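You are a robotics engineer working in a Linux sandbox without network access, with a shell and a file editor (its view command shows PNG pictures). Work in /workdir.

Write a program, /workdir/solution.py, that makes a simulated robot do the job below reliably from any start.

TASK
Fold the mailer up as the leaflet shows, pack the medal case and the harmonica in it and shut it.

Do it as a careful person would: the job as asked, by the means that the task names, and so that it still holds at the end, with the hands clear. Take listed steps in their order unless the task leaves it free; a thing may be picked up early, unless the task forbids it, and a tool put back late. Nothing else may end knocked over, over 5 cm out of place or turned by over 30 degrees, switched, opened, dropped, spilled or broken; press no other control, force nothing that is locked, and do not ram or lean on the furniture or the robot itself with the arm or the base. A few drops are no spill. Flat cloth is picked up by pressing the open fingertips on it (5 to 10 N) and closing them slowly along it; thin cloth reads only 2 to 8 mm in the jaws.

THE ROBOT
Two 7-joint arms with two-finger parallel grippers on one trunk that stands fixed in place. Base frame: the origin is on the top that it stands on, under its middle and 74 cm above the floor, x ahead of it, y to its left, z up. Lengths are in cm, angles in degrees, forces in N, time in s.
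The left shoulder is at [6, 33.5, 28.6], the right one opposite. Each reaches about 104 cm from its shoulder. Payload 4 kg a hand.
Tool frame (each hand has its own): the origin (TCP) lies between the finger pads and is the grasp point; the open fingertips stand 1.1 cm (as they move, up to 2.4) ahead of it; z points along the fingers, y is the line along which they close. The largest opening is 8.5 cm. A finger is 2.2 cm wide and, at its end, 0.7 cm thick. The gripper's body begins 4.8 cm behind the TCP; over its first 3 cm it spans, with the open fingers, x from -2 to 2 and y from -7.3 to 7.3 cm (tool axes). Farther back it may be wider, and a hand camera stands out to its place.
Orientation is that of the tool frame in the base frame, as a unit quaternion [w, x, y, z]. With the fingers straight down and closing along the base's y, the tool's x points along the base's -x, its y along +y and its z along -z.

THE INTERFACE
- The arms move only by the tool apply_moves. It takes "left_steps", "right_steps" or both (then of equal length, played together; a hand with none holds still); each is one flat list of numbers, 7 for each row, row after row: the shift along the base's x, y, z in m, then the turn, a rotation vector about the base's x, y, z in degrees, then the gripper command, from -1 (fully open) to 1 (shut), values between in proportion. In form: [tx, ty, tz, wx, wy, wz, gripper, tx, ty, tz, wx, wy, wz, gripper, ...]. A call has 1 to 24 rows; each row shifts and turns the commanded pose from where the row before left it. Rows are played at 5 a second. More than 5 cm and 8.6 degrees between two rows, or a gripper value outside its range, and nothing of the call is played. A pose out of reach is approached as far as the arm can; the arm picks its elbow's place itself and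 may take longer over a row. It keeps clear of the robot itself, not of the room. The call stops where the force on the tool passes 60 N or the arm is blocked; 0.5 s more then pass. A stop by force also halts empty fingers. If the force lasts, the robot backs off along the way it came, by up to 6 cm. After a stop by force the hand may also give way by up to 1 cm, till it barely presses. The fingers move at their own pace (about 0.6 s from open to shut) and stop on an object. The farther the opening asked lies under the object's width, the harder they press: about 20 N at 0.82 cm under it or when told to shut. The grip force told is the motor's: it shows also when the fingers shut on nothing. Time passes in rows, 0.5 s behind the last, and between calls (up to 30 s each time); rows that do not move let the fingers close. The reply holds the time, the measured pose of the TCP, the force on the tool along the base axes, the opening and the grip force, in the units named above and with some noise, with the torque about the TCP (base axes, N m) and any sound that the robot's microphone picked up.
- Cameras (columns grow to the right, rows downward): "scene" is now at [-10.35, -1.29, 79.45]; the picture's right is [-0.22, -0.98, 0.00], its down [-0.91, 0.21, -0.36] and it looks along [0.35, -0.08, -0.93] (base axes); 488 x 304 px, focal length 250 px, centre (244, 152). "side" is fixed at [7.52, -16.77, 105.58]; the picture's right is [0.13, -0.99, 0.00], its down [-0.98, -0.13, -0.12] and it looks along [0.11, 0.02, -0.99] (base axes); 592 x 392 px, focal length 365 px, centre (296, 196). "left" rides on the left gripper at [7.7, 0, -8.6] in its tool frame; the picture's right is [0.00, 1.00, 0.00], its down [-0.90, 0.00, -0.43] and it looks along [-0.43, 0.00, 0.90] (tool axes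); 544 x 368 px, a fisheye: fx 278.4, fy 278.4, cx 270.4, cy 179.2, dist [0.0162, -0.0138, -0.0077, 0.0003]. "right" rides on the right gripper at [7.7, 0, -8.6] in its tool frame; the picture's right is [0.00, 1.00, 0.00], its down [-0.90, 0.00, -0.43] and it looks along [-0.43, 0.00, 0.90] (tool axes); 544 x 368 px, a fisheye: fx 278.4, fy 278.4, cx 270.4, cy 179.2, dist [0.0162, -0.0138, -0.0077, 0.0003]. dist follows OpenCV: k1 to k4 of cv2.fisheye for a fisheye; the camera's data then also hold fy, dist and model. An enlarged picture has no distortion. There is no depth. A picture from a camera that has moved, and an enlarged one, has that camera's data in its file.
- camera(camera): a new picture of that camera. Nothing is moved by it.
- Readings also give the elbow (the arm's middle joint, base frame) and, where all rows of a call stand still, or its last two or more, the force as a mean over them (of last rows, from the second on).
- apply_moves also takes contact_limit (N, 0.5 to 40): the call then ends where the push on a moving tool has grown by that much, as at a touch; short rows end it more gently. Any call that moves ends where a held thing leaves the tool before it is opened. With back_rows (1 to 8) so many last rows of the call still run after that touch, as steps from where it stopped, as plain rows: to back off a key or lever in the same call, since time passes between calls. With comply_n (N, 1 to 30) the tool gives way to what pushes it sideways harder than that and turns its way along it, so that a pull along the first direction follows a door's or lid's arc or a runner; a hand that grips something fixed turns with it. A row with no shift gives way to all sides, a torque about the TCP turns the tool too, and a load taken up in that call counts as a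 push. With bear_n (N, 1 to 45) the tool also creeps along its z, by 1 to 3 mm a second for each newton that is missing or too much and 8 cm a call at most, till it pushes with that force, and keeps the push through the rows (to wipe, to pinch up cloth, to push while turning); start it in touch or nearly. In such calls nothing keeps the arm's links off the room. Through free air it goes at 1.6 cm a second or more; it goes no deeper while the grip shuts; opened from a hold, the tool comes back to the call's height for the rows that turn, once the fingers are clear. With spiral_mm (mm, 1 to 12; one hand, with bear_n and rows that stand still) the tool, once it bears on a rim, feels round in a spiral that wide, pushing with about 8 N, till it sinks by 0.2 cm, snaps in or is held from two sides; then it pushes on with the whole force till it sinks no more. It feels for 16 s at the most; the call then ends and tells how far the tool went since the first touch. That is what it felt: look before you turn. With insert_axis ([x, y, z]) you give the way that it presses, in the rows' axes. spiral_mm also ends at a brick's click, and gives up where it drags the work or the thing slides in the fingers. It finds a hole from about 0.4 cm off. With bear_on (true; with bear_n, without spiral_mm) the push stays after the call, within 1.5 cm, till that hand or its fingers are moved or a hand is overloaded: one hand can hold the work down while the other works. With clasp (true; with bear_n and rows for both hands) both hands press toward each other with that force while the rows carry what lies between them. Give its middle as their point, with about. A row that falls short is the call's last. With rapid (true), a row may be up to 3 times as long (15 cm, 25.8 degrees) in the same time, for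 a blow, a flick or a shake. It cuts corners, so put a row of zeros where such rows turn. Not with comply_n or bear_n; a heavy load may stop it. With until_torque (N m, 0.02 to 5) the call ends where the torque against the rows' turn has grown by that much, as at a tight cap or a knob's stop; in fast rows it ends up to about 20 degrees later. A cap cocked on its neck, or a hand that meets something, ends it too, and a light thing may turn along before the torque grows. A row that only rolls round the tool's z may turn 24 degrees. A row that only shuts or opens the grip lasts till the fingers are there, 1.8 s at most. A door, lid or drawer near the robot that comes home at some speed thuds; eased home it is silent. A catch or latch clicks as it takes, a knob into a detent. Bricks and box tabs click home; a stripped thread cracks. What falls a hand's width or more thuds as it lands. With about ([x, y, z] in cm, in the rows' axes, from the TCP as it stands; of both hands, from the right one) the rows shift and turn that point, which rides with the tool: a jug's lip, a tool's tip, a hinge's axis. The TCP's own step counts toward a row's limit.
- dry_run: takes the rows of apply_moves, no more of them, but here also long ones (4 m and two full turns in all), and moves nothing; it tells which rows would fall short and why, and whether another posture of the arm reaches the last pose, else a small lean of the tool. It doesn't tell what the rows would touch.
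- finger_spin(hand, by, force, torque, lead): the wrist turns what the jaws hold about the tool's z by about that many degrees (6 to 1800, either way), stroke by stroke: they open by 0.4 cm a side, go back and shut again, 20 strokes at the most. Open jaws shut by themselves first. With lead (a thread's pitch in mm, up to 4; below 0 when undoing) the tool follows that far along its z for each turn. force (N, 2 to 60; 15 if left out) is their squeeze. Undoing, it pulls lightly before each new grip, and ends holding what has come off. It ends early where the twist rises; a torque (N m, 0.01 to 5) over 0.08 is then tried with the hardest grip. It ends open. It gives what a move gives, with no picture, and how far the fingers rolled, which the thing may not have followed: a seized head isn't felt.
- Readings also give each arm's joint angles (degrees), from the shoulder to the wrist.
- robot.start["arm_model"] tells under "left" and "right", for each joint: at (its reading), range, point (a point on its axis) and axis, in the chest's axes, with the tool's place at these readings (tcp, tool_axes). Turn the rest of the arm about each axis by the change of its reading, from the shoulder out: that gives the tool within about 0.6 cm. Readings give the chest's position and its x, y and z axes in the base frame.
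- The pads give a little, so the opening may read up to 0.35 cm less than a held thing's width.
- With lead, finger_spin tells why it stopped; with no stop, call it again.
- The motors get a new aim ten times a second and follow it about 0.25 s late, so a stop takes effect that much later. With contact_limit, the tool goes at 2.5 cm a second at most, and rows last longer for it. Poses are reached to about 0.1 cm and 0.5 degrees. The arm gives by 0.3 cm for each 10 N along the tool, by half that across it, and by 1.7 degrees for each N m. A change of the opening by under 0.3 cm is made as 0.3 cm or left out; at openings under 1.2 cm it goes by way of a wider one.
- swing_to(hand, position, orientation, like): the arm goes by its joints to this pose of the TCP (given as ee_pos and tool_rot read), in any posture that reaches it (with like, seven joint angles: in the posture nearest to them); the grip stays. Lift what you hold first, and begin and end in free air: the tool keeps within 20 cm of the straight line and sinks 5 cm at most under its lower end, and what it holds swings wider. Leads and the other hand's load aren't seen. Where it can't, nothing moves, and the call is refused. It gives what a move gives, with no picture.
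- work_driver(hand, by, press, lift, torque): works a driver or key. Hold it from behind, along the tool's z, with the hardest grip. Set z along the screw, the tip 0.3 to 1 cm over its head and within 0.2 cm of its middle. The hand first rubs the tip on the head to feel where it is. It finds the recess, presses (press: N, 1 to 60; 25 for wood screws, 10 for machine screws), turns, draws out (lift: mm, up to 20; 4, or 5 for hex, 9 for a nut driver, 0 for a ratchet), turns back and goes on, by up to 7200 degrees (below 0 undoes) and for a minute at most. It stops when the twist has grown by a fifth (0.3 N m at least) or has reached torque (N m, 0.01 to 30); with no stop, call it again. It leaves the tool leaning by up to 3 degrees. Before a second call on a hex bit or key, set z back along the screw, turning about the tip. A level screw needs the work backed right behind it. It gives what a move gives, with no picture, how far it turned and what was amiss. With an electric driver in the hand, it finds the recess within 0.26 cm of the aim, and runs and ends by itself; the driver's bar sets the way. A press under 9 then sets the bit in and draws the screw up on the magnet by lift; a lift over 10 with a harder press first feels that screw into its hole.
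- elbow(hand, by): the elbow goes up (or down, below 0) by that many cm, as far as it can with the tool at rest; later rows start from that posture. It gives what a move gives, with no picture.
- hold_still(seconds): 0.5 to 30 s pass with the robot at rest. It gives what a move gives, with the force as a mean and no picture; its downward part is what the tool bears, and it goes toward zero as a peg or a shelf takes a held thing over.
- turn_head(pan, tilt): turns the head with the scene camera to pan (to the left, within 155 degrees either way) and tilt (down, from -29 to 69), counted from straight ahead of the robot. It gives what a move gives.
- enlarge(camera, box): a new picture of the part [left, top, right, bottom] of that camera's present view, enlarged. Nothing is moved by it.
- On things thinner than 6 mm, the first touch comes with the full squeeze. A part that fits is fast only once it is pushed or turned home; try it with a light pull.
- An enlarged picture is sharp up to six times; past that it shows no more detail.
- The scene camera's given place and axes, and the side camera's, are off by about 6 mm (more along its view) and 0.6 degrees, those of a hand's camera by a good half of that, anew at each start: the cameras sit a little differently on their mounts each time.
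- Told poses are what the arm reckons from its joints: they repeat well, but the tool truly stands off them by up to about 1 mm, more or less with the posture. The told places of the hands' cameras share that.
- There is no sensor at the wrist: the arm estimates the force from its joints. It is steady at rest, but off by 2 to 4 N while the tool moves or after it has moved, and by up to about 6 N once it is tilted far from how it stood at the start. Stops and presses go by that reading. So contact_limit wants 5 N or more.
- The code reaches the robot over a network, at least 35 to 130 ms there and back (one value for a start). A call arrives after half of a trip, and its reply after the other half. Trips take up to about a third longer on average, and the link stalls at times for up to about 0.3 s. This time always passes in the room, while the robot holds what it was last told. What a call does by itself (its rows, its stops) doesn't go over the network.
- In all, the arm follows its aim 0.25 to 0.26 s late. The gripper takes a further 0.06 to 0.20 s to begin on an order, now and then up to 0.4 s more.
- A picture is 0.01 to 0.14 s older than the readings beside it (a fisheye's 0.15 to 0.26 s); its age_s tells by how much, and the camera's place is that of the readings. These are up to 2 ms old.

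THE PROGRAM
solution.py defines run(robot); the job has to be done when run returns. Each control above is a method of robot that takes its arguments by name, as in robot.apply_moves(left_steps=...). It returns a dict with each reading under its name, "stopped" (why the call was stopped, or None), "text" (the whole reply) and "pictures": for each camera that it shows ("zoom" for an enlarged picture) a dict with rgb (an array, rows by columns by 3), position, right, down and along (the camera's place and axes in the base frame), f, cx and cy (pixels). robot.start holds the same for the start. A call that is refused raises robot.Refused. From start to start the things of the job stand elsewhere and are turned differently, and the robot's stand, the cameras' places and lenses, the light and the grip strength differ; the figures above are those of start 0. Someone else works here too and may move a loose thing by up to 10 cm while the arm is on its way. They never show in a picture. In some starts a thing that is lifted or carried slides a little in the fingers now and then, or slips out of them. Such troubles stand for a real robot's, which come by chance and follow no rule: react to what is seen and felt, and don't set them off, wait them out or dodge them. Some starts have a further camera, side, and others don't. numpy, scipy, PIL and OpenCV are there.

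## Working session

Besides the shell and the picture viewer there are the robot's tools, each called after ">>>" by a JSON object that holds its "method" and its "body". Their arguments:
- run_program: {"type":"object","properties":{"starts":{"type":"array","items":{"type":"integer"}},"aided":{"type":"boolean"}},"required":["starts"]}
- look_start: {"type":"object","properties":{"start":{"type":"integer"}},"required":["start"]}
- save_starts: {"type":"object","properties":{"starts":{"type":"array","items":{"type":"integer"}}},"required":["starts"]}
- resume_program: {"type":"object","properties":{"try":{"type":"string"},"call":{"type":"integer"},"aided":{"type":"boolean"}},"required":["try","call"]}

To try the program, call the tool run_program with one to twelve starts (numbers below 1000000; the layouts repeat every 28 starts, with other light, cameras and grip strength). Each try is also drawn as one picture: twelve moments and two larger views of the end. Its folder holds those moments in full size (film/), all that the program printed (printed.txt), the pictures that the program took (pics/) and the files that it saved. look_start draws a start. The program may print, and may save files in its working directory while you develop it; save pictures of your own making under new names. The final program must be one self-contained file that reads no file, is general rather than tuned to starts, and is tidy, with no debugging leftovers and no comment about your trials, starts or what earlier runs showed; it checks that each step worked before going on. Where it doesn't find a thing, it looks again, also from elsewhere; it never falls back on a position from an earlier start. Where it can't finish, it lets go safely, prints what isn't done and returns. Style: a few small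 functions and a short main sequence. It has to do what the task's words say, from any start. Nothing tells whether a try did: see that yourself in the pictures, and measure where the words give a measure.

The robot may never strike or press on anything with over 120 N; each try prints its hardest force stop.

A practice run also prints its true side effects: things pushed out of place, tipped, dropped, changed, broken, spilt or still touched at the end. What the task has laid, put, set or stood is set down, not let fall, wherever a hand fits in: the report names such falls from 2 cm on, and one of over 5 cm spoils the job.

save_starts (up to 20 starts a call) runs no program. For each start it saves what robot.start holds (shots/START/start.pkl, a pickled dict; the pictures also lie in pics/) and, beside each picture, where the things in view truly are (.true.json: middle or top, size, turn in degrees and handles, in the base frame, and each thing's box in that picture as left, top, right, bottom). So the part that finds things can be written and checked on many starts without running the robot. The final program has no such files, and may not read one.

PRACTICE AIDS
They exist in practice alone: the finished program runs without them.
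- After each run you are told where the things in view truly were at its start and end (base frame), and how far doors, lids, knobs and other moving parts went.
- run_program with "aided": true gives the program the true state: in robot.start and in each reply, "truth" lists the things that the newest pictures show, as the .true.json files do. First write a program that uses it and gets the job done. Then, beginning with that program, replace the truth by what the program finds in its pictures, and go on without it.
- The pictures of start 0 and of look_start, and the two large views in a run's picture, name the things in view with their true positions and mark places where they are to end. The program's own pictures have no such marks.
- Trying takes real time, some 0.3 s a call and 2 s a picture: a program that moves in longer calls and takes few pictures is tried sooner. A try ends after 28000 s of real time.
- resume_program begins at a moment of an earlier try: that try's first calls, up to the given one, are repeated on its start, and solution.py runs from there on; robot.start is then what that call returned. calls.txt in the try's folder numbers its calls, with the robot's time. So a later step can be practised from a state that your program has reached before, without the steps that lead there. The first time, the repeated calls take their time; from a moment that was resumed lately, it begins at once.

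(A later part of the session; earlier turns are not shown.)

>>> {"method": "run_program", "body": {"starts": [69,65,56,75,59,67,70,66,68,81,76,83], "aided": true}}

```text
start 69: the program ran to its end; ended at 1684 s after 695 calls; force stops 0; side effects: none; picture: runs/112_start69/film.png
truly, at the start (base frame, cm): mailer middle [3.0, -16.8, 0.2], turned -81.0 degrees; medal case middle [16.2, 8.4, 1.0], turned 24.0 degrees; mailer inside top [3.4, -16.7, 0.3], turned -81.0 degrees; harmonica middle [17.9, -37.8, 1.0], turned -71.0 degrees; laptop drive middle [66.0, 6.0, 6.0], turned 0.0 degrees; dock leaflet middle [46.9, -40.0, 13.3], turned 90.0 degrees; wiping dock middle [66.0, -18.0, 3.1], turned 90.0 degrees; mailer leaflet middle [41.8, 13.1, 13.3], turned -96.0 degrees; laptop drive middle [66.0, 12.0, 6.0], turned 180.0 degrees; memory stick middle [75.0, 4.5, 4.6], turned 180.0 degrees; memory stick middle [75.0, 9.0, 4.6], turned 0.0 degrees; stick holder middle [69.0, 11.0, 1.5], turned 90.0 degrees; desktop drive middle [69.0, -51.0, 8.4], turned 180.0 degrees; memory stick middle [75.0, 13.5, 4.6], turned 0.0 degrees; mailer tuck flap middle [28.4, -12.9, 0.2], turned to -0.0 degrees (shut 90.0, open 0.0); desktop drive middle [69.0, -44.0, 8.4], turned 0.0 degrees
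truly, at the end (base frame, cm): mailer middle [21.7, 0.2, 0.2], turned -90.0 degrees; medal case middle [22.2, -0.1, 1.3], turned 0.0 degrees; mailer inside top [22.1, 0.2, 0.3], turned -90.0 degrees; harmonica middle [20.7, 0.1, 3.2], turned 91.0 degrees; fan vane middle [26.5, 63.7, 3.0], turned 90.0 degrees; fan vane middle [33.5, 63.7, 3.0], turned 90.0 degrees; fan vane middle [26.5, 51.3, 3.0], turned -90.0 degrees; vane holder middle [33.5, 57.5, 1.3], turned -90.0 degrees; fan vane middle [33.5, 51.3, 3.0], turned -90.0 degrees; pyramid base middle [31.0, 85.0, 1.1], turned -90.0 degrees; fan vane middle [40.5, 63.7, 3.0], turned 90.0 degrees; fan vane middle [40.5, 51.3, 3.0], turned -90.0 degrees
truly, parts that move: mailer tuck flap turns from 90 (shut) to 0 (open) degrees: -0 at the start, -0 to 108.6 on the way, 88.1 at the end; mailer right inner wall turns from 90 (shut) to 0 (open) degrees: 0 at the start, 0 to 108.3 on the way, 92 at the end; mailer right wall top turns from 90 (shut) to 0 (open) degrees: 0 at the start, -2 to 96.4 on the way, 87.4 at the end; mailer left lid wing turns from 90 (shut) to 0 (open) degrees: 0 at the start, -13.1 to 172 on the way, 103.3 at the end; mailer left inner wall turns from 90 (shut) to 0 (open) degrees: 0 at the start, 0 to 109.4 on the way, 96.6 at the end; mailer left back ear turns from 90 (shut) to 0 (open) degrees: 0 at the start, -25.6 to 168 on the way, 89.5 at the end; mailer left outer wall turns from 90 (shut) to 0 (open) degrees: -0 at the start, -0.4 to 90.5 on the way, 89.6 at the end; mailer lid turns from 90 (shut) to 0 (open) degrees: -0 at the start, -6.2 to 91.5 on the way, 91.5 at the end

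start 65: the program ran to its end; ended at 1520 s after 648 calls; force stops 0; side effects: none; picture: runs/112_start65/film.png
truly, at the start (base frame, cm): mailer middle [13.6, -1.1, 0.2], turned -99.0 degrees; medal case middle [18.5, 29.3, 1.0], turned 4.0 degrees; mailer inside top [14.0, -1.2, 0.3], turned -99.0 degrees; harmonica middle [16.6, -34.7, 1.0], turned -72.0 degrees; dock leaflet middle [51.9, -25.0, 13.3], turned 90.0 degrees; mailer leaflet middle [44.5, 22.6, 13.3], turned -70.0 degrees; mailer left lid wing middle [32.5, 6.4, 0.2], turned to 0.0 degrees (shut 90.0, open 0.0); desktop drive middle [74.0, -29.0, 8.4], turned 0.0 degrees; desktop drive middle [74.0, -36.0, 8.4], turned 180.0 degrees; mailer left back ear middle [24.0, 8.8, 0.2], turned to 0.0 degrees (shut 90.0, open 0.0); mailer right lid wing middle [29.1, -14.3, 0.2], turned to 0.0 degrees (shut 90.0, open 0.0); mailer tuck flap middle [39.0, -5.3, 0.2], turned to -0.0 degrees (shut 90.0, open 0.0); laptop drive middle [71.0, 21.0, 6.0], turned 0.0 degrees; mailer lid middle [30.8, -4.0, 0.2], turned to -0.0 degrees (shut 90.0, open 0.0); laptop drive middle [71.0, 27.0, 6.0], turned 180.0 degrees; drive holder middle [74.0, -32.5, 1.5], turned 90.0 degrees
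truly, at the end (base frame, cm): mailer middle [21.5, -0.1, 0.2], turned -90.0 degrees; medal case middle [21.9, 0.0, 1.3], turned -180.0 degrees; mailer inside top [21.9, -0.1, 0.3], turned -90.0 degrees; harmonica middle [20.0, -0.3, 3.2], turned 91.0 degrees; fan vane middle [31.5, 66.3, 3.0], turned -90.0 degrees; fan vane middle [38.5, 66.3, 3.0], turned -90.0 degrees; vane holder middle [38.5, 72.5, 1.3], turned -90.0 degrees; fan vane middle [38.5, 78.7, 3.0], turned 90.0 degrees; fan vane middle [45.5, 66.3, 3.0], turned -90.0 degrees; fan vane middle [45.5, 78.7, 3.0], turned 90.0 degrees
truly, parts that move: mailer left lid wing turns from 90 (shut) to 0 (open) degrees: 0 at the start, 0 to 172 on the way, 103.3 at the end; mailer left back ear turns from 90 (shut) to 0 (open) degrees: 0 at the start, -25.1 to 166.8 on the way, 89.5 at the end; mailer right lid wing turns from 90 (shut) to 0 (open) degrees: 0 at the start, 0 to 172 on the way, 102.5 at the end; mailer tuck flap turns from 90 (shut) to 0 (open) degrees: -0 at the start, -0 to 107.5 on the way, 88.1 at the end; mailer lid turns from 90 (shut) to 0 (open) degrees: -0 at the start, -6.9 to 91.5 on the way, 91.5 at the end; mailer left inner wall turns from 90 (shut) to 0 (open) degrees: 0 at the start, 0 to 108.9 on the way, 95.6 at the end; mailer left wall top turns from 90 (shut) to 0 (open) degrees: 0 at the start, -2.2 to 98.2 on the way, 83.7 at the end; mailer left outer wall turns from 90 (shut) to 0 (open) degrees: -0 at the start, -0.2 to 90.5 on the way, 89.6 at the end

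start 56: the program ran to its end; ended at 1166 s after 490 calls; force stops 0; side effects: none; picture: runs/112_start56/film.png
truly, at the start (base frame, cm): mailer middle [17.3, 1.6, 0.2], turned 104.0 degrees; medal case middle [20.3, -32.7, 1.0], turned -5.0 degrees; mailer inside top [17.0, 1.5, 0.3], turned 104.0 degrees; harmonica middle [0.8, 17.5, 1.0], turned 19.0 degrees; mailer right front ear middle [22.9, 14.9, 0.2], turned to -0.0 degrees (shut 90.0, open 0.0); mailer front wall middle [25.8, 3.8, 0.2], turned to 0.0 degrees (shut 90.0, open 0.0); mailer left front ear middle [28.6, -7.3, 0.2], turned to -0.0 degrees (shut 90.0, open 0.0); mailer left inner wall middle [22.2, -17.2, 0.2], turned to 0.0 degrees (shut 90.0, open 0.0); mailer left wall top middle [21.3, -13.8, 0.2], turned to 0.0 degrees (shut 90.0, open 0.0); mailer left outer wall middle [20.5, -10.5, 0.2], turned to -0.0 degrees (shut 90.0, open 0.0); mailer right outer wall middle [14.2, 13.7, 0.2], turned to -0.0 degrees (shut 90.0, open 0.0); mailer right wall top middle [13.3, 17.1, 0.2], turned to 0.0 degrees (shut 90.0, open 0.0); mailer right inner wall middle [12.5, 20.4, 0.2], turned to 0.0 degrees (shut 90.0, open 0.0)
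truly, at the end (base frame, cm): mailer middle [21.9, 0.0, 0.2], turned -90.0 degrees; medal case middle [21.9, -0.1, 1.3], turned -180.0 degrees; mailer inside top [22.3, 0.0, 0.3], turned -90.0 degrees; harmonica middle [19.6, -0.4, 3.2], turned 93.0 degrees; fan vane middle [-6.5, -71.3, 3.0], turned 90.0 degrees; fan vane middle [-6.5, -83.7, 3.0], turned -90.0 degrees; fan vane middle [-13.5, -71.3, 3.0], turned 90.0 degrees; vane holder middle [-13.5, -77.5, 1.3], turned 90.0 degrees; fan vane middle [-13.5, -83.7, 3.0], turned -90.0 degrees; fan vane middle [-20.5, -71.3, 3.0], turned 90.0 degrees; fan vane middle [-20.5, -83.7, 3.0], turned -90.0 degrees
truly, parts that move: mailer right front ear turns from 90 (shut) to 0 (open) degrees: -0 at the start, -16.5 to 155.9 on the way, 89.5 at the end; mailer front wall turns from 90 (shut) to 0 (open) degrees: 0 at the start, 0 to 143.9 on the way, 89.4 at the end; mailer left front ear turns from 90 (shut) to 0 (open) degrees: -0 at the start, -16.5 to 165.5 on the way, 89.5 at the end; mailer left inner wall turns from 90 (shut) to 0 (open) degrees: 0 at the start, 0 to 107.4 on the way, 97.7 at the end; mailer left wall top turns from 90 (shut) to 0 (open) degrees: 0 at the start, -2.4 to 97.8 on the way, 81.6 at the end; mailer left outer wall turns from 90 (shut) to 0 (open) degrees: -0 at the start, -0.1 to 90.5 on the way, 89.6 at the end; mailer right outer wall turns from 90 (shut) to 0 (open) degrees: -0 at the start, -0.1 to 90.5 on the way, 89.6 at the end; mailer right wall top turns from 90 (shut) to 0 (open) degrees: 0 at the start, -1.9 to 98 on the way, 89.7 at the end

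start 75: the program ran to its end; ended at 1143 s after 490 calls; force stops 0; side effects: none; picture: runs/112_start75/film.png
truly, at the start (base frame, cm): mailer middle [20.2, -0.4, 0.2], turned 63.0 degrees; medal case middle [16.4, -39.7, 1.0], turned -122.0 degrees; mailer inside top [19.9, -0.3, 0.3], turned 63.0 degrees; harmonica middle [28.0, 41.8, 1.0], turned 156.0 degrees; mailer right inner wall middle [29.1, 16.8, 0.2], turned to 0.0 degrees (shut 90.0, open 0.0); mailer right front ear middle [33.2, 5.8, 0.2], turned to -0.0 degrees (shut 90.0, open 0.0); mailer right wall top middle [27.5, 13.8, 0.2], turned to 0.0 degrees (shut 90.0, open 0.0); mailer right outer wall middle [25.9, 10.7, 0.2], turned to -0.0 degrees (shut 90.0, open 0.0); mailer front wall middle [28.0, -4.4, 0.2], turned to 0.0 degrees (shut 90.0, open 0.0); mailer left front ear middle [22.7, -14.6, 0.2], turned to -0.0 degrees (shut 90.0, open 0.0); mailer right back ear middle [17.8, 13.7, 0.2], turned to 0.0 degrees (shut 90.0, open 0.0); mailer left outer wall middle [14.5, -11.6, 0.2], turned to -0.0 degrees (shut 90.0, open 0.0); mailer left wall top middle [12.9, -14.7, 0.2], turned to 0.0 degrees (shut 90.0, open 0.0)
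truly, at the end (base frame, cm): mailer middle [21.6, -0.1, 0.2], turned -90.0 degrees; medal case middle [22.1, 0.0, 1.3], turned 1.0 degrees; mailer inside top [22.0, -0.1, 0.3], turned -90.0 degrees; harmonica middle [19.7, -0.2, 3.2], turned -88.0 degrees; fan vane middle [-1.5, -66.3, 3.0], turned 90.0 degrees; fan vane middle [-1.5, -78.7, 3.0], turned -90.0 degrees; fan vane middle [-8.5, -66.3, 3.0], turned 90.0 degrees; vane holder middle [-8.5, -72.5, 1.3], turned 90.0 degrees; fan vane middle [-8.5, -78.7, 3.0], turned -90.0 degrees; fan vane middle [-15.5, -66.3, 3.0], turned 90.0 degrees; fan vane middle [-15.5, -78.7, 3.0], turned -90.0 degrees; pyramid base middle [-6.0, -100.0, 1.1], turned 90.0 degrees
truly, parts that move: mailer right inner wall turns from 90 (shut) to 0 (open) degrees: 0 at the start, 0 to 104.7 on the way, 88.1 at the end; mailer right front ear turns from 90 (shut) to 0 (open) degrees: -0 at the start, -17.1 to 156.1 on the way, 89.5 at the end; mailer right wall top turns from 90 (shut) to 0 (open) degrees: 0 at the start, -1.8 to 97.8 on the way, 91.2 at the end; mailer right outer wall turns from 90 (shut) to 0 (open) degrees: -0 at the start, -0.1 to 90.5 on the way, 89.6 at the end; mailer front wall turns from 90 (shut) to 0 (open) degrees: 0 at the start, 0 to 144.1 on the way, 89.4 at the end; mailer left front ear turns from 90 (shut) to 0 (open) degrees: -0 at the start, -17.1 to 165.4 on the way, 89.5 at the end; mailer right back ear turns from 90 (shut) to 0 (open) degrees: 0 at the start, -23.2 to 158.2 on the way, 89.5 at the end; mailer left outer wall turns from 90 (shut) to 0 (open) degrees: -0 at the start, -0.1 to 90.5 on the way, 89.6 at the end

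start 59: the program ran to its end; ended at 1524 s after 618 calls; force stops 0; side effects: none; picture: runs/112_start59/film.png
truly, at the start (base frame, cm): mailer middle [11.8, -15.7, 0.2], turned -87.0 degrees; medal case middle [18.3, 22.0, 1.0], turned 78.0 degrees; mailer inside top [12.2, -15.7, 0.3], turned -87.0 degrees; harmonica middle [25.2, -42.7, 1.0], turned -44.0 degrees; dock leaflet middle [51.9, -35.0, 13.3], turned 90.0 degrees; mailer leaflet middle [46.0, 18.8, 13.3], turned -94.0 degrees; laptop drive middle [71.0, 11.0, 6.0], turned 0.0 degrees; wiping dock middle [71.0, -13.0, 3.1], turned 90.0 degrees; laptop drive middle [71.0, 17.0, 6.0], turned 180.0 degrees; mailer tuck flap middle [37.5, -14.2, 0.2], turned to -0.0 degrees (shut 90.0, open 0.0); memory stick middle [80.0, 9.5, 4.6], turned 180.0 degrees; desktop drive middle [74.0, -46.0, 8.4], turned 180.0 degrees; stick holder middle [74.0, 16.0, 1.5], turned 90.0 degrees; memory stick middle [80.0, 14.0, 4.6], turned 0.0 degrees; desktop drive middle [74.0, -39.0, 8.4], turned 0.0 degrees; mailer right lid wing middle [29.9, -25.2, 0.2], turned to 0.0 degrees (shut 90.0, open 0.0)
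truly, at the end (base frame, cm): mailer middle [22.1, 0.1, 0.2], turned -89.0 degrees; medal case middle [22.3, 0.0, 1.3], turned 1.0 degrees; mailer inside top [22.5, 0.1, 0.3], turned -89.0 degrees; harmonica middle [19.8, -0.1, 3.2], turned 90.0 degrees; fan vane middle [31.5, 68.7, 3.0], turned 90.0 degrees; fan vane middle [31.5, 56.3, 3.0], turned -90.0 degrees; fan vane middle [38.5, 68.7, 3.0], turned 90.0 degrees; vane holder middle [38.5, 62.5, 1.3], turned -90.0 degrees; fan vane middle [38.5, 56.3, 3.0], turned -90.0 degrees; fan vane middle [45.5, 68.7, 3.0], turned 90.0 degrees; pyramid base middle [36.0, 90.0, 1.1], turned -90.0 degrees; fan vane middle [45.5, 56.3, 3.0], turned -90.0 degrees
truly, parts that move: mailer tuck flap turns from 90 (shut) to 0 (open) degrees: -0 at the start, -0 to 106.7 on the way, 88.1 at the end; mailer right lid wing turns from 90 (shut) to 0 (open) degrees: 0 at the start, 0 to 172 on the way, 102.5 at the end; mailer right inner wall turns from 90 (shut) to 0 (open) degrees: 0 at the start, 0 to 108.6 on the way, 91.3 at the end; mailer right wall top turns from 90 (shut) to 0 (open) degrees: 0 at the start, -2.3 to 97.8 on the way, 88.1 at the end; mailer left inner wall turns from 90 (shut) to 0 (open) degrees: 0 at the start, 0 to 107.7 on the way, 96.4 at the end; mailer left wall top turns from 90 (shut) to 0 (open) degrees: 0 at the start, -1.8 to 97.5 on the way, 82.9 at the end; mailer left back ear turns from 90 (shut) to 0 (open) degrees: 0 at the start, -24.3 to 164.4 on the way, 89.5 at the end; mailer left outer wall turns from 90 (shut) to 0 (open) degrees: -0 at the start, -0.7 to 90.5 on the way, 89.6 at the end

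start 67: the program ran to its end; ended at 159 s after 85 calls; force stops 0; side effects: none; picture: runs/112_start67/film.png
truly, at the start (base frame, cm): mailer middle [13.1, -11.4, 0.2], turned -83.0 degrees; medal case middle [10.9, 16.7, 1.0], turned -35.0 degrees; mailer inside top [13.5, -11.4, 0.3], turned -83.0 degrees; harmonica middle [4.9, -48.4, 1.0], turned 44.0 degrees; mailer tuck flap middle [38.6, -8.2, 0.2], turned to -0.0 degrees (shut 90.0, open 0.0); dock leaflet middle [51.9, -35.0, 13.3], turned 90.0 degrees; mailer lid middle [30.4, -9.2, 0.2], turned to -0.0 degrees (shut 90.0, open 0.0); mailer leaflet middle [47.2, 14.9, 13.3], turned -75.0 degrees; mailer left lid wing middle [29.1, 1.2, 0.2], turned to 0.0 degrees (shut 90.0, open 0.0); mailer back wall middle [21.8, -10.3, 0.2], turned to -0.0 degrees (shut 90.0, open 0.0); mailer right lid wing middle [31.7, -19.7, 0.2], turned to 0.0 degrees (shut 90.0, open 0.0); mailer left back ear middle [20.2, 1.1, 0.2], turned to 0.0 degrees (shut 90.0, open 0.0); desktop drive middle [74.0, -46.0, 8.4], turned 180.0 degrees; desktop drive middle [74.0, -39.0, 8.4], turned 0.0 degrees; mailer right back ear middle [23.1, -21.7, 0.2], turned to 0.0 degrees (shut 90.0, open 0.0); drive holder middle [74.0, -42.5, 1.5], turned 90.0 degrees
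truly, at the end (base frame, cm): mailer middle [13.1, -11.7, 0.2], turned -83.0 degrees; medal case middle [28.0, -47.9, 1.0], turned -180.0 degrees; mailer inside top [13.5, -11.7, 0.3], turned -83.0 degrees; harmonica middle [4.9, -48.4, 1.0], turned 44.0 degrees; fan vane middle [31.5, 68.7, 3.0], turned 90.0 degrees; fan vane middle [31.5, 56.3, 3.0], turned -90.0 degrees; fan vane middle [38.5, 68.7, 3.0], turned 90.0 degrees; vane holder middle [38.5, 62.5, 1.3], turned -90.0 degrees; fan vane middle [38.5, 56.3, 3.0], turned -90.0 degrees; fan vane middle [45.5, 68.7, 3.0], turned 90.0 degrees; pyramid base middle [36.0, 90.0, 1.1], turned -90.0 degrees; fan vane middle [45.5, 56.3, 3.0], turned -90.0 degrees; mailer right inner wall middle [15.6, -31.0, 0.2], turned to 0.0 degrees (shut 90.0, open 0.0)
truly, parts that move: mailer tuck flap turns from 90 (shut) to 0 (open) degrees: -0 at the start, -0 to -0 on the way, 0 at the end; mailer lid turns from 90 (shut) to 0 (open) degrees: -0 at the start, -0 to -0 on the way, -0 at the end; mailer left lid wing turns from 90 (shut) to 0 (open) degrees: 0 at the start, 0 to 0 on the way, -0 at the end; mailer back wall turns from 90 (shut) to 0 (open) degrees: -0 at the start, -0 to -0 on the way, 0 at the end; mailer right lid wing turns from 90 (shut) to 0 (open) degrees: 0 at the start, 0 to 0 on the way, 0 at the end; mailer left back ear turns from 90 (shut) to 0 (open) degrees: 0 at the start, 0 to 0 on the way, 0 at the end; mailer right back ear turns from 90 (shut) to 0 (open) degrees: 0 at the start, 0 to 0 on the way, 0 at the end; mailer right inner wall turns from 90 (shut) to 0 (open) degrees: 0 at the start, 0 to 0 on the way, 0 at the end

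start 70: the program ran to its end; ended at 1255 s after 498 calls; force stops 24, the hardest at 74 N; side effects: kb box is still touched; kb box right side is still touched; kb box right inner is still touched; kb box left inner is still touched; picture: runs/112_start70/film.png
truly, at the start (base frame, cm): mailer middle [2.1, -15.8, 0.2], turned -85.0 degrees; medal case middle [16.5, 14.1, 1.0], turned -167.0 degrees; mailer inside top [2.5, -15.8, 0.3], turned -85.0 degrees; harmonica middle [19.5, -53.4, 1.0], turned 141.0 degrees; mailer leaflet middle [44.0, 6.0, 13.3], turned -82.0 degrees; mailer tuck flap middle [27.7, -13.5, 0.2], turned to -0.0 degrees (shut 90.0, open 0.0); mailer left lid wing middle [18.5, -3.8, 0.2], turned to 0.0 degrees (shut 90.0, open 0.0); mailer lid middle [19.4, -14.3, 0.2], turned to -0.0 degrees (shut 90.0, open 0.0); laptop drive middle [66.0, 6.0, 6.0], turned 0.0 degrees; mailer left back ear middle [9.7, -3.6, 0.2], turned to 0.0 degrees (shut 90.0, open 0.0); mailer right lid wing middle [20.4, -24.7, 0.2], turned to 0.0 degrees (shut 90.0, open 0.0); laptop drive middle [66.0, 12.0, 6.0], turned 180.0 degrees; mailer back wall middle [10.8, -15.0, 0.2], turned to -0.0 degrees (shut 90.0, open 0.0); wiping dock middle [66.0, -18.0, 3.1], turned 90.0 degrees; stick holder middle [69.0, 11.0, 1.5], turned 90.0 degrees; dock leaflet middle [46.9, -40.0, 13.3], turned 90.0 degrees
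truly, at the end (base frame, cm): mailer middle [21.5, -3.4, 0.2], turned -105.0 degrees; medal case middle [5.6, -56.6, 1.0], turned -120.0 degrees; mailer inside top [21.9, -3.5, 0.3], turned -105.0 degrees; mailer right front ear middle [16.2, -11.3, 3.2], turned to 89.5 degrees (shut 90.0, open 0.0); mailer right outer wall middle [19.1, -12.4, 3.3], turned to 89.9 degrees (shut 90.0, open 0.0); mailer right inner wall middle [19.3, -11.8, 3.4], turned to 93.9 degrees (shut 90.0, open 0.0); mailer left inner wall middle [24.2, 6.7, 7.2], turned to 44.7 degrees (shut 90.0, open 0.0); mailer right wall top middle [19.2, -12.1, 6.5], turned to 86.6 degrees (shut 90.0, open 0.0); mailer right back ear middle [22.2, -12.9, 3.2], turned to 89.5 degrees (shut 90.0, open 0.0); mailer left wall top middle [24.9, 9.4, 5.4], turned to 54.8 degrees (shut 90.0, open 0.0); mailer left lid wing middle [29.8, 5.3, 12.0], turned to -3.5 degrees (shut 90.0, open 0.0); mailer left front ear middle [20.7, 5.8, 3.2], turned to 97.1 degrees (shut 90.0, open 0.0); mailer left outer wall middle [24.5, 7.6, 2.6], turned to 50.6 degrees (shut 90.0, open 0.0); mailer left back ear middle [26.8, 4.1, 3.2], turned to 98.4 degrees (shut 90.0, open 0.0); mailer front wall middle [16.1, -1.9, 3.3], turned to 90.3 degrees (shut 90.0, open 0.0); mailer lid middle [26.9, -4.9, 12.0], turned to 1.1 degrees (shut 90.0, open 0.0)
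truly, parts that move: mailer tuck flap turns from 90 (shut) to 0 (open) degrees: -0 at the start, -0 to 42.7 on the way, 15.9 at the end; mailer left lid wing turns from 90 (shut) to 0 (open) degrees: 0 at the start, -15.1 to 0.8 on the way, -3.5 at the end; mailer lid turns from 90 (shut) to 0 (open) degrees: -0 at the start, -0.3 to 14.5 on the way, 1.1 at the end; mailer left back ear turns from 90 (shut) to 0 (open) degrees: 0 at the start, -25.2 to 167.1 on the way, 98.4 at the end; mailer right lid wing turns from 90 (shut) to 0 (open) degrees: 0 at the start, 0 to 1.4 on the way, 0.8 at the end; mailer back wall turns from 90 (shut) to 0 (open) degrees: -0 at the start, -0.1 to 146.8 on the way, 89.7 at the end; mailer right inner wall turns from 90 (shut) to 0 (open) degrees: 0 at the start, 0 to 106.6 on the way, 93.9 at the end; mailer right wall top turns from 90 (shut) to 0 (open) degrees: 0 at the start, -2.2 to 97.7 on the way, 86.6 at the end

start 66: the program ran to its end; ended at 87 s after 55 calls; force stops 0; side effects: none; picture: runs/112_start66/film.png
truly, at the start (base frame, cm): mailer middle [16.3, 2.0, 0.2], turned 103.0 degrees; medal case middle [19.6, -37.5, 1.0], turned -43.0 degrees; mailer inside top [15.9, 1.9, 0.3], turned 103.0 degrees; harmonica middle [1.7, 24.1, 1.0], turned 167.0 degrees; mailer front wall middle [24.8, 4.0, 0.2], turned to 0.0 degrees (shut 90.0, open 0.0); mailer right front ear middle [22.1, 15.2, 0.2], turned to -0.0 degrees (shut 90.0, open 0.0); mailer left front ear middle [27.4, -7.2, 0.2], turned to -0.0 degrees (shut 90.0, open 0.0); mailer left inner wall middle [20.7, -16.9, 0.2], turned to 0.0 degrees (shut 90.0, open 0.0); mailer right outer wall middle [13.4, 14.2, 0.2],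 turned to -0.0 degrees (shut 90.0, open 0.0); mailer right wall top middle [12.6, 17.6, 0.2], turned to 0.0 degrees (shut 90.0, open 0.0); mailer left wall top middle [20.0, -13.5, 0.2], turned to 0.0 degrees (shut 90.0, open 0.0); mailer right inner wall middle [11.8, 20.9, 0.2], turned to 0.0 degrees (shut 90.0, open 0.0); mailer left outer wall middle [19.2, -10.2, 0.2], turned to -0.0 degrees (shut 90.0, open 0.0)
truly, at the end (base frame, cm): mailer middle [16.3, 2.0, 0.2], turned 103.0 degrees; medal case middle [22.5, -50.1, 1.0], turned 0.0 degrees; mailer inside top [15.9, 1.9, 0.3], turned 103.0 degrees; harmonica middle [1.7, 24.1, 1.0], turned 167.0 degrees; fan vane middle [-6.5, -71.3, 3.0], turned 90.0 degrees; fan vane middle [-6.5, -83.7, 3.0], turned -90.0 degrees; fan vane middle [-13.5, -71.3, 3.0], turned 90.0 degrees; vane holder middle [-13.5, -77.5, 1.3], turned 90.0 degrees; fan vane middle [-13.5, -83.7, 3.0], turned -90.0 degrees; fan vane middle [-20.5, -71.3, 3.0], turned 90.0 degrees; fan vane middle [-20.5, -83.7, 3.0], turned -90.0 degrees
truly, parts that move: mailer front wall turns from 90 (shut) to 0 (open) degrees: 0 at the start, 0 to 0 on the way, 0 at the end; mailer right front ear turns from 90 (shut) to 0 (open) degrees: -0 at the start, -0 to -0 on the way, -0 at the end; mailer left front ear turns from 90 (shut) to 0 (open) degrees: -0 at the start, -0 to -0 on the way, -0 at the end; mailer left inner wall turns from 90 (shut) to 0 (open) degrees: 0 at the start, 0 to 0 on the way, 0 at the end; mailer right outer wall turns from 90 (shut) to 0 (open) degrees: -0 at the start, -0 to -0 on the way, -0 at the end; mailer right wall top turns from 90 (shut) to 0 (open) degrees: 0 at the start, 0 to 0 on the way, 0 at the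 end; mailer left wall top turns from 90 (shut) to 0 (open) degrees: 0 at the start, 0 to 0 on the way, 0 at the end; mailer right inner wall turns from 90 (shut) to 0 (open) degrees: 0 at the start, 0 to 0 on the way, 0 at the end

start 68: the program ran to its end; ended at 1137 s after 492 calls; force stops 0; side effects: none; picture: runs/112_start68/film.png
truly, at the start (base frame, cm): mailer middle [18.6, -1.0, 0.2], turned 65.0 degrees; medal case middle [23.7, -39.5, 1.0], turned -126.0 degrees; mailer inside top [18.3, -0.8, 0.3], turned 65.0 degrees; harmonica middle [8.6, 21.0, 1.0], turned 173.0 degrees; mailer right front ear middle [31.3, 5.8, 0.2], turned to -0.0 degrees (shut 90.0, open 0.0); mailer front wall middle [26.6, -4.7, 0.2], turned to 0.0 degrees (shut 90.0, open 0.0); mailer right outer wall middle [23.9, 10.3, 0.2], turned to 0.0 degrees (shut 90.0, open 0.0); mailer right wall top middle [25.4, 13.5, 0.2], turned to -0.0 degrees (shut 90.0, open 0.0); mailer right inner wall middle [26.8, 16.6, 0.2], turned to -0.0 degrees (shut 90.0, open 0.0); mailer left front ear middle [21.6, -15.1, 0.2], turned to -0.0 degrees (shut 90.0, open 0.0); mailer right back ear middle [15.6, 13.1, 0.2], turned to 0.0 degrees (shut 90.0, open 0.0); mailer back wall middle [10.6, 2.7, 0.2], turned to -0.0 degrees (shut 90.0, open 0.0); mailer left outer wall middle [13.4, -12.3, 0.2], turned to 0.0 degrees (shut 90.0, open 0.0); mailer left wall top middle [11.9, -15.5, 0.2], turned to -0.0 degrees (shut 90.0, open 0.0); mailer right lid wing middle [7.2, 15.9, 0.2], turned to 0.0 degrees (shut 90.0, open 0.0); mailer left back ear middle [5.9, -7.8, 0.2], turned to 0.0 degrees (shut 90.0, open 0.0)
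truly, at the end (base frame, cm): mailer middle [22.4, 0.1, 0.2], turned -85.0 degrees; medal case middle [22.6, 0.1, 1.3], turned 5.0 degrees; mailer inside top [22.8, 0.2, 0.3], turned -85.0 degrees; harmonica middle [20.1, -0.5, 3.2], turned -84.0 degrees; fan vane middle [-1.5, -76.3, 3.0], turned 90.0 degrees; fan vane middle [-8.5, -76.3, 3.0], turned 90.0 degrees; fan vane middle [-1.5, -88.7, 3.0], turned -90.0 degrees; vane holder middle [-8.5, -82.5, 1.3], turned 90.0 degrees; fan vane middle [-8.5, -88.7, 3.0], turned -90.0 degrees; fan vane middle [-15.5, -76.3, 3.0], turned 90.0 degrees; fan vane middle [-15.5, -88.7, 3.0], turned -90.0 degrees
truly, parts that move: mailer right front ear turns from 90 (shut) to 0 (open) degrees: -0 at the start, -18.6 to 157.3 on the way, 89.5 at the end; mailer front wall turns from 90 (shut) to 0 (open) degrees: 0 at the start, 0 to 144.7 on the way, 89.4 at the end; mailer right outer wall turns from 90 (shut) to 0 (open) degrees: 0 at the start, -0.2 to 90.5 on the way, 89.6 at the end; mailer right wall top turns from 90 (shut) to 0 (open) degrees: -0 at the start, -2.6 to 97.8 on the way, 91.1 at the end; mailer right inner wall turns from 90 (shut) to 0 (open) degrees: -0 at the start, -0 to 106.4 on the way, 88.3 at the end; mailer left front ear turns from 90 (shut) to 0 (open) degrees: -0 at the start, -18.6 to 164.6 on the way, 89.5 at the end; mailer right back ear turns from 90 (shut) to 0 (open) degrees: 0 at the start, -24 to 158 on the way, 89.5 at the end; mailer back wall turns from 90 (shut) to 0 (open) degrees: -0 at the start, -0 to 146.4 on the way, 90.9 at the end

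start 81: the program ran to its end; ended at 78 s after 158 calls; force stops 0; side effects: none; picture: runs/112_start81/film.png
truly, at the start (base frame, cm): mailer middle [15.8, 3.4, 0.2], turned 110.0 degrees; medal case middle [23.8, -27.5, 1.0], turned -83.0 degrees; mailer inside top [15.4, 3.2, 0.3], turned 110.0 degrees; harmonica middle [14.6, 33.5, 1.0], turned -76.0 degrees; mailer left front ear middle [27.9, -4.4, 0.2], turned to -0.0 degrees (shut 90.0, open 0.0); mailer left inner wall middle [22.5, -14.8, 0.2], turned to 0.0 degrees (shut 90.0, open 0.0); mailer left wall top middle [21.3, -11.6, 0.2], turned to 0.0 degrees (shut 90.0, open 0.0); mailer front wall middle [24.0, 6.4, 0.2], turned to 0.0 degrees (shut 90.0, open 0.0); mailer left outer wall middle [20.1, -8.4, 0.2], turned to -0.0 degrees (shut 90.0, open 0.0); mailer left back ear middle [11.6, -10.4, 0.2], turned to 0.0 degrees (shut 90.0, open 0.0); mailer right front ear middle [19.9, 17.2, 0.2], turned to -0.0 degrees (shut 90.0, open 0.0)
truly, at the end (base frame, cm): mailer middle [15.8, 3.4, 0.2], turned 110.0 degrees; medal case middle [23.8, -27.5, 1.0], turned -83.0 degrees; mailer inside top [15.4, 3.2, 0.3], turned 110.0 degrees; harmonica middle [14.6, 33.5, 1.0], turned -76.0 degrees; fan vane middle [-6.5, -71.3, 3.0], turned 90.0 degrees; fan vane middle [-6.5, -83.7, 3.0], turned -90.0 degrees; fan vane middle [-13.5, -71.3, 3.0], turned 90.0 degrees; vane holder middle [-13.5, -77.5, 1.3], turned 90.0 degrees; fan vane middle [-13.5, -83.7, 3.0], turned -90.0 degrees; fan vane middle [-20.5, -71.3, 3.0], turned 90.0 degrees; fan vane middle [-20.5, -83.7, 3.0], turned -90.0 degrees
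truly, parts that move: mailer left front ear turns from 90 (shut) to 0 (open) degrees: -0 at the start, -0 to -0 on the way, -0 at the end; mailer left inner wall turns from 90 (shut) to 0 (open) degrees: 0 at the start, 0 to 0 on the way, 0 at the end; mailer left wall top turns from 90 (shut) to 0 (open) degrees: 0 at the start, 0 to 0 on the way, 0 at the end; mailer front wall turns from 90 (shut) to 0 (open) degrees: 0 at the start, 0 to 0 on the way, 0 at the end; mailer left outer wall turns from 90 (shut) to 0 (open) degrees: -0 at the start, -0 to -0 on the way, -0 at the end; mailer left back ear turns from 90 (shut) to 0 (open) degrees: 0 at the start, 0 to 0 on the way, 0 at the end; mailer right front ear turns from 90 (shut) to 0 (open) degrees: -0 at the start, -0 to -0 on the way, -0 at the end

start 76: the program ran to its end; ended at 405 s after 229 calls; force stops 0; side effects: none; picture: runs/112_start76/film.png
truly, at the start (base frame, cm): mailer middle [20.8, 5.3, 0.2], turned 119.0 degrees; medal case middle [5.0, -18.7, 1.0], turned -76.0 degrees; mailer inside top [20.4, 5.1, 0.3], turned 119.0 degrees; harmonica middle [19.0, 31.7, 1.0], turned 33.0 degrees; mailer left front ear middle [33.9, -0.6, 0.2], turned to -0.0 degrees (shut 90.0, open 0.0); mailer left inner wall middle [30.1, -11.7, 0.2], turned to 0.0 degrees (shut 90.0, open 0.0); mailer left wall top middle [28.5, -8.7, 0.2], turned to 0.0 degrees (shut 90.0, open 0.0); mailer left outer wall middle [26.8, -5.7, 0.2], turned to -0.0 degrees (shut 90.0, open 0.0); mailer front wall middle [28.5, 9.5, 0.2], turned to 0.0 degrees (shut 90.0, open 0.0); mailer right front ear middle [22.9, 19.5, 0.2], turned to -0.0 degrees (shut 90.0, open 0.0); mailer left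 back ear middle [18.7, -9.0, 0.2], turned to 0.0 degrees (shut 90.0, open 0.0)
truly, at the end (base frame, cm): mailer middle [21.1, 5.7, 0.2], turned 120.0 degrees; medal case middle [28.0, -41.8, 1.0], turned -82.0 degrees; mailer inside top [20.8, 5.5, 0.3], turned 120.0 degrees; harmonica middle [19.0, 31.7, 1.0], turned 33.0 degrees; fan vane middle [-1.5, -66.3, 3.0], turned 90.0 degrees; fan vane middle [-1.5, -78.7, 3.0], turned -90.0 degrees; fan vane middle [-8.5, -66.3, 3.0], turned 90.0 degrees; vane holder middle [-8.5, -72.5, 1.3], turned 90.0 degrees; fan vane middle [-15.5, -66.3, 3.0], turned 90.0 degrees; pyramid base middle [-6.0, -100.0, 1.1], turned 90.0 degrees
truly, parts that move: mailer left front ear turns from 90 (shut) to 0 (open) degrees: -0 at the start, -0 to -0 on the way, -0 at the end; mailer left inner wall turns from 90 (shut) to 0 (open) degrees: 0 at the start, 0 to 0 on the way, 0 at the end; mailer left wall top turns from 90 (shut) to 0 (open) degrees: 0 at the start, 0 to 0 on the way, 0 at the end; mailer left outer wall turns from 90 (shut) to 0 (open) degrees: -0 at the start, -0 to -0 on the way, 0 at the end; mailer front wall turns from 90 (shut) to 0 (open) degrees: 0 at the start, 0 to 0 on the way, 0 at the end; mailer right front ear turns from 90 (shut) to 0 (open) degrees: -0 at the start, -0 to -0 on the way, 0 at the end; mailer left back ear turns from 90 (shut) to 0 (open) degrees: 0 at the start, 0 to 0 on the way, 0 at the end; mailer left lid wing turns from 90 (shut) to 0 (open) degrees: 0 at the start, 0 to 0 on the way, 0 at the end

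start 83: the program ran to its end; ended at 1293 s after 541 calls; force stops 0; side effects: none; picture: runs/112_start83/film.png
truly, at the start (base frame, cm): mailer middle [20.1, 16.1, 0.2], turned 103.0 degrees; medal case middle [4.1, -17.8, 1.0], turned 107.0 degrees; mailer inside top [19.7, 16.0, 0.3], turned 103.0 degrees; harmonica middle [28.9, 53.2, 1.0], turned 93.0 degrees; mailer left front ear middle [31.1, 6.8, 0.2], turned to -0.0 degrees (shut 90.0, open 0.0); mailer front wall middle [28.7, 18.0, 0.2], turned to 0.0 degrees (shut 90.0, open 0.0); mailer left outer wall middle [22.9, 3.9, 0.2], turned to -0.0 degrees (shut 90.0, open 0.0); mailer left wall top middle [23.7, 0.5, 0.2], turned to 0.0 degrees (shut 90.0, open 0.0); mailer left inner wall middle [24.4, -2.8, 0.2], turned to 0.0 degrees (shut 90.0, open 0.0); mailer right front ear middle [26.0, 29.2, 0.2], turned to -0.0 degrees (shut 90.0, open 0.0); mailer right inner wall middle [15.8, 35.0, 0.2], turned to 0.0 degrees (shut 90.0, open 0.0); mailer right wall top middle [16.6, 31.7, 0.2], turned to 0.0 degrees (shut 90.0, open 0.0); mailer left back ear middle [14.2, 2.9, 0.2], turned to 0.0 degrees (shut 90.0, open 0.0); mailer right outer wall middle [17.3, 28.3, 0.2], turned to -0.0 degrees (shut 90.0, open 0.0); mailer back wall middle [11.5, 14.1, 0.2], turned to -0.0 degrees (shut 90.0, open 0.0)
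truly, at the end (base frame, cm): mailer middle [21.4, -0.1, 0.2], turned -90.0 degrees; medal case middle [21.8, -0.5, 1.3], turned 0.0 degrees; mailer inside top [21.8, -0.1, 0.3], turned -90.0 degrees; harmonica middle [19.6, 0.0, 3.2], turned -89.0 degrees; fan vane middle [-1.5, -68.7, 3.0], turned -90.0 degrees; fan vane middle [-1.5, -56.3, 3.0], turned 90.0 degrees; fan vane middle [-8.5, -68.7, 3.0], turned -90.0 degrees; vane holder middle [-8.5, -62.5, 1.3], turned 90.0 degrees; fan vane middle [-8.5, -56.3, 3.0], turned 90.0 degrees; fan vane middle [-15.5, -68.7, 3.0], turned -90.0 degrees; pyramid base middle [-6.0, -90.0, 1.1], turned 90.0 degrees; fan vane middle [-15.5, -56.3, 3.0], turned 90.0 degrees
truly, parts that move: mailer left front ear turns from 90 (shut) to 0 (open) degrees: -0 at the start, -18.9 to 165.3 on the way, 89.5 at the end; mailer front wall turns from 90 (shut) to 0 (open) degrees: 0 at the start, 0 to 144.8 on the way, 89.4 at the end; mailer left outer wall turns from 90 (shut) to 0 (open) degrees: -0 at the start, -0.1 to 90.5 on the way, 89.6 at the end; mailer left wall top turns from 90 (shut) to 0 (open) degrees: 0 at the start, -2.7 to 97.8 on the way, 84.7 at the end; mailer left inner wall turns from 90 (shut) to 0 (open) degrees: 0 at the start, -0.1 to 103.5 on the way, 94.6 at the end; mailer right front ear turns from 90 (shut) to 0 (open) degrees: -0 at the start, -18.9 to 156.4 on the way, 89.5 at the end; mailer right inner wall turns from 90 (shut) to 0 (open) degrees: 0 at the start, -0.1 to 109.3 on the way, 88.7 at the end; mailer right wall top turns from 90 (shut) to 0 (open) degrees: 0 at the start, -2.1 to 97.7 on the way, 90.6 at the end
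```

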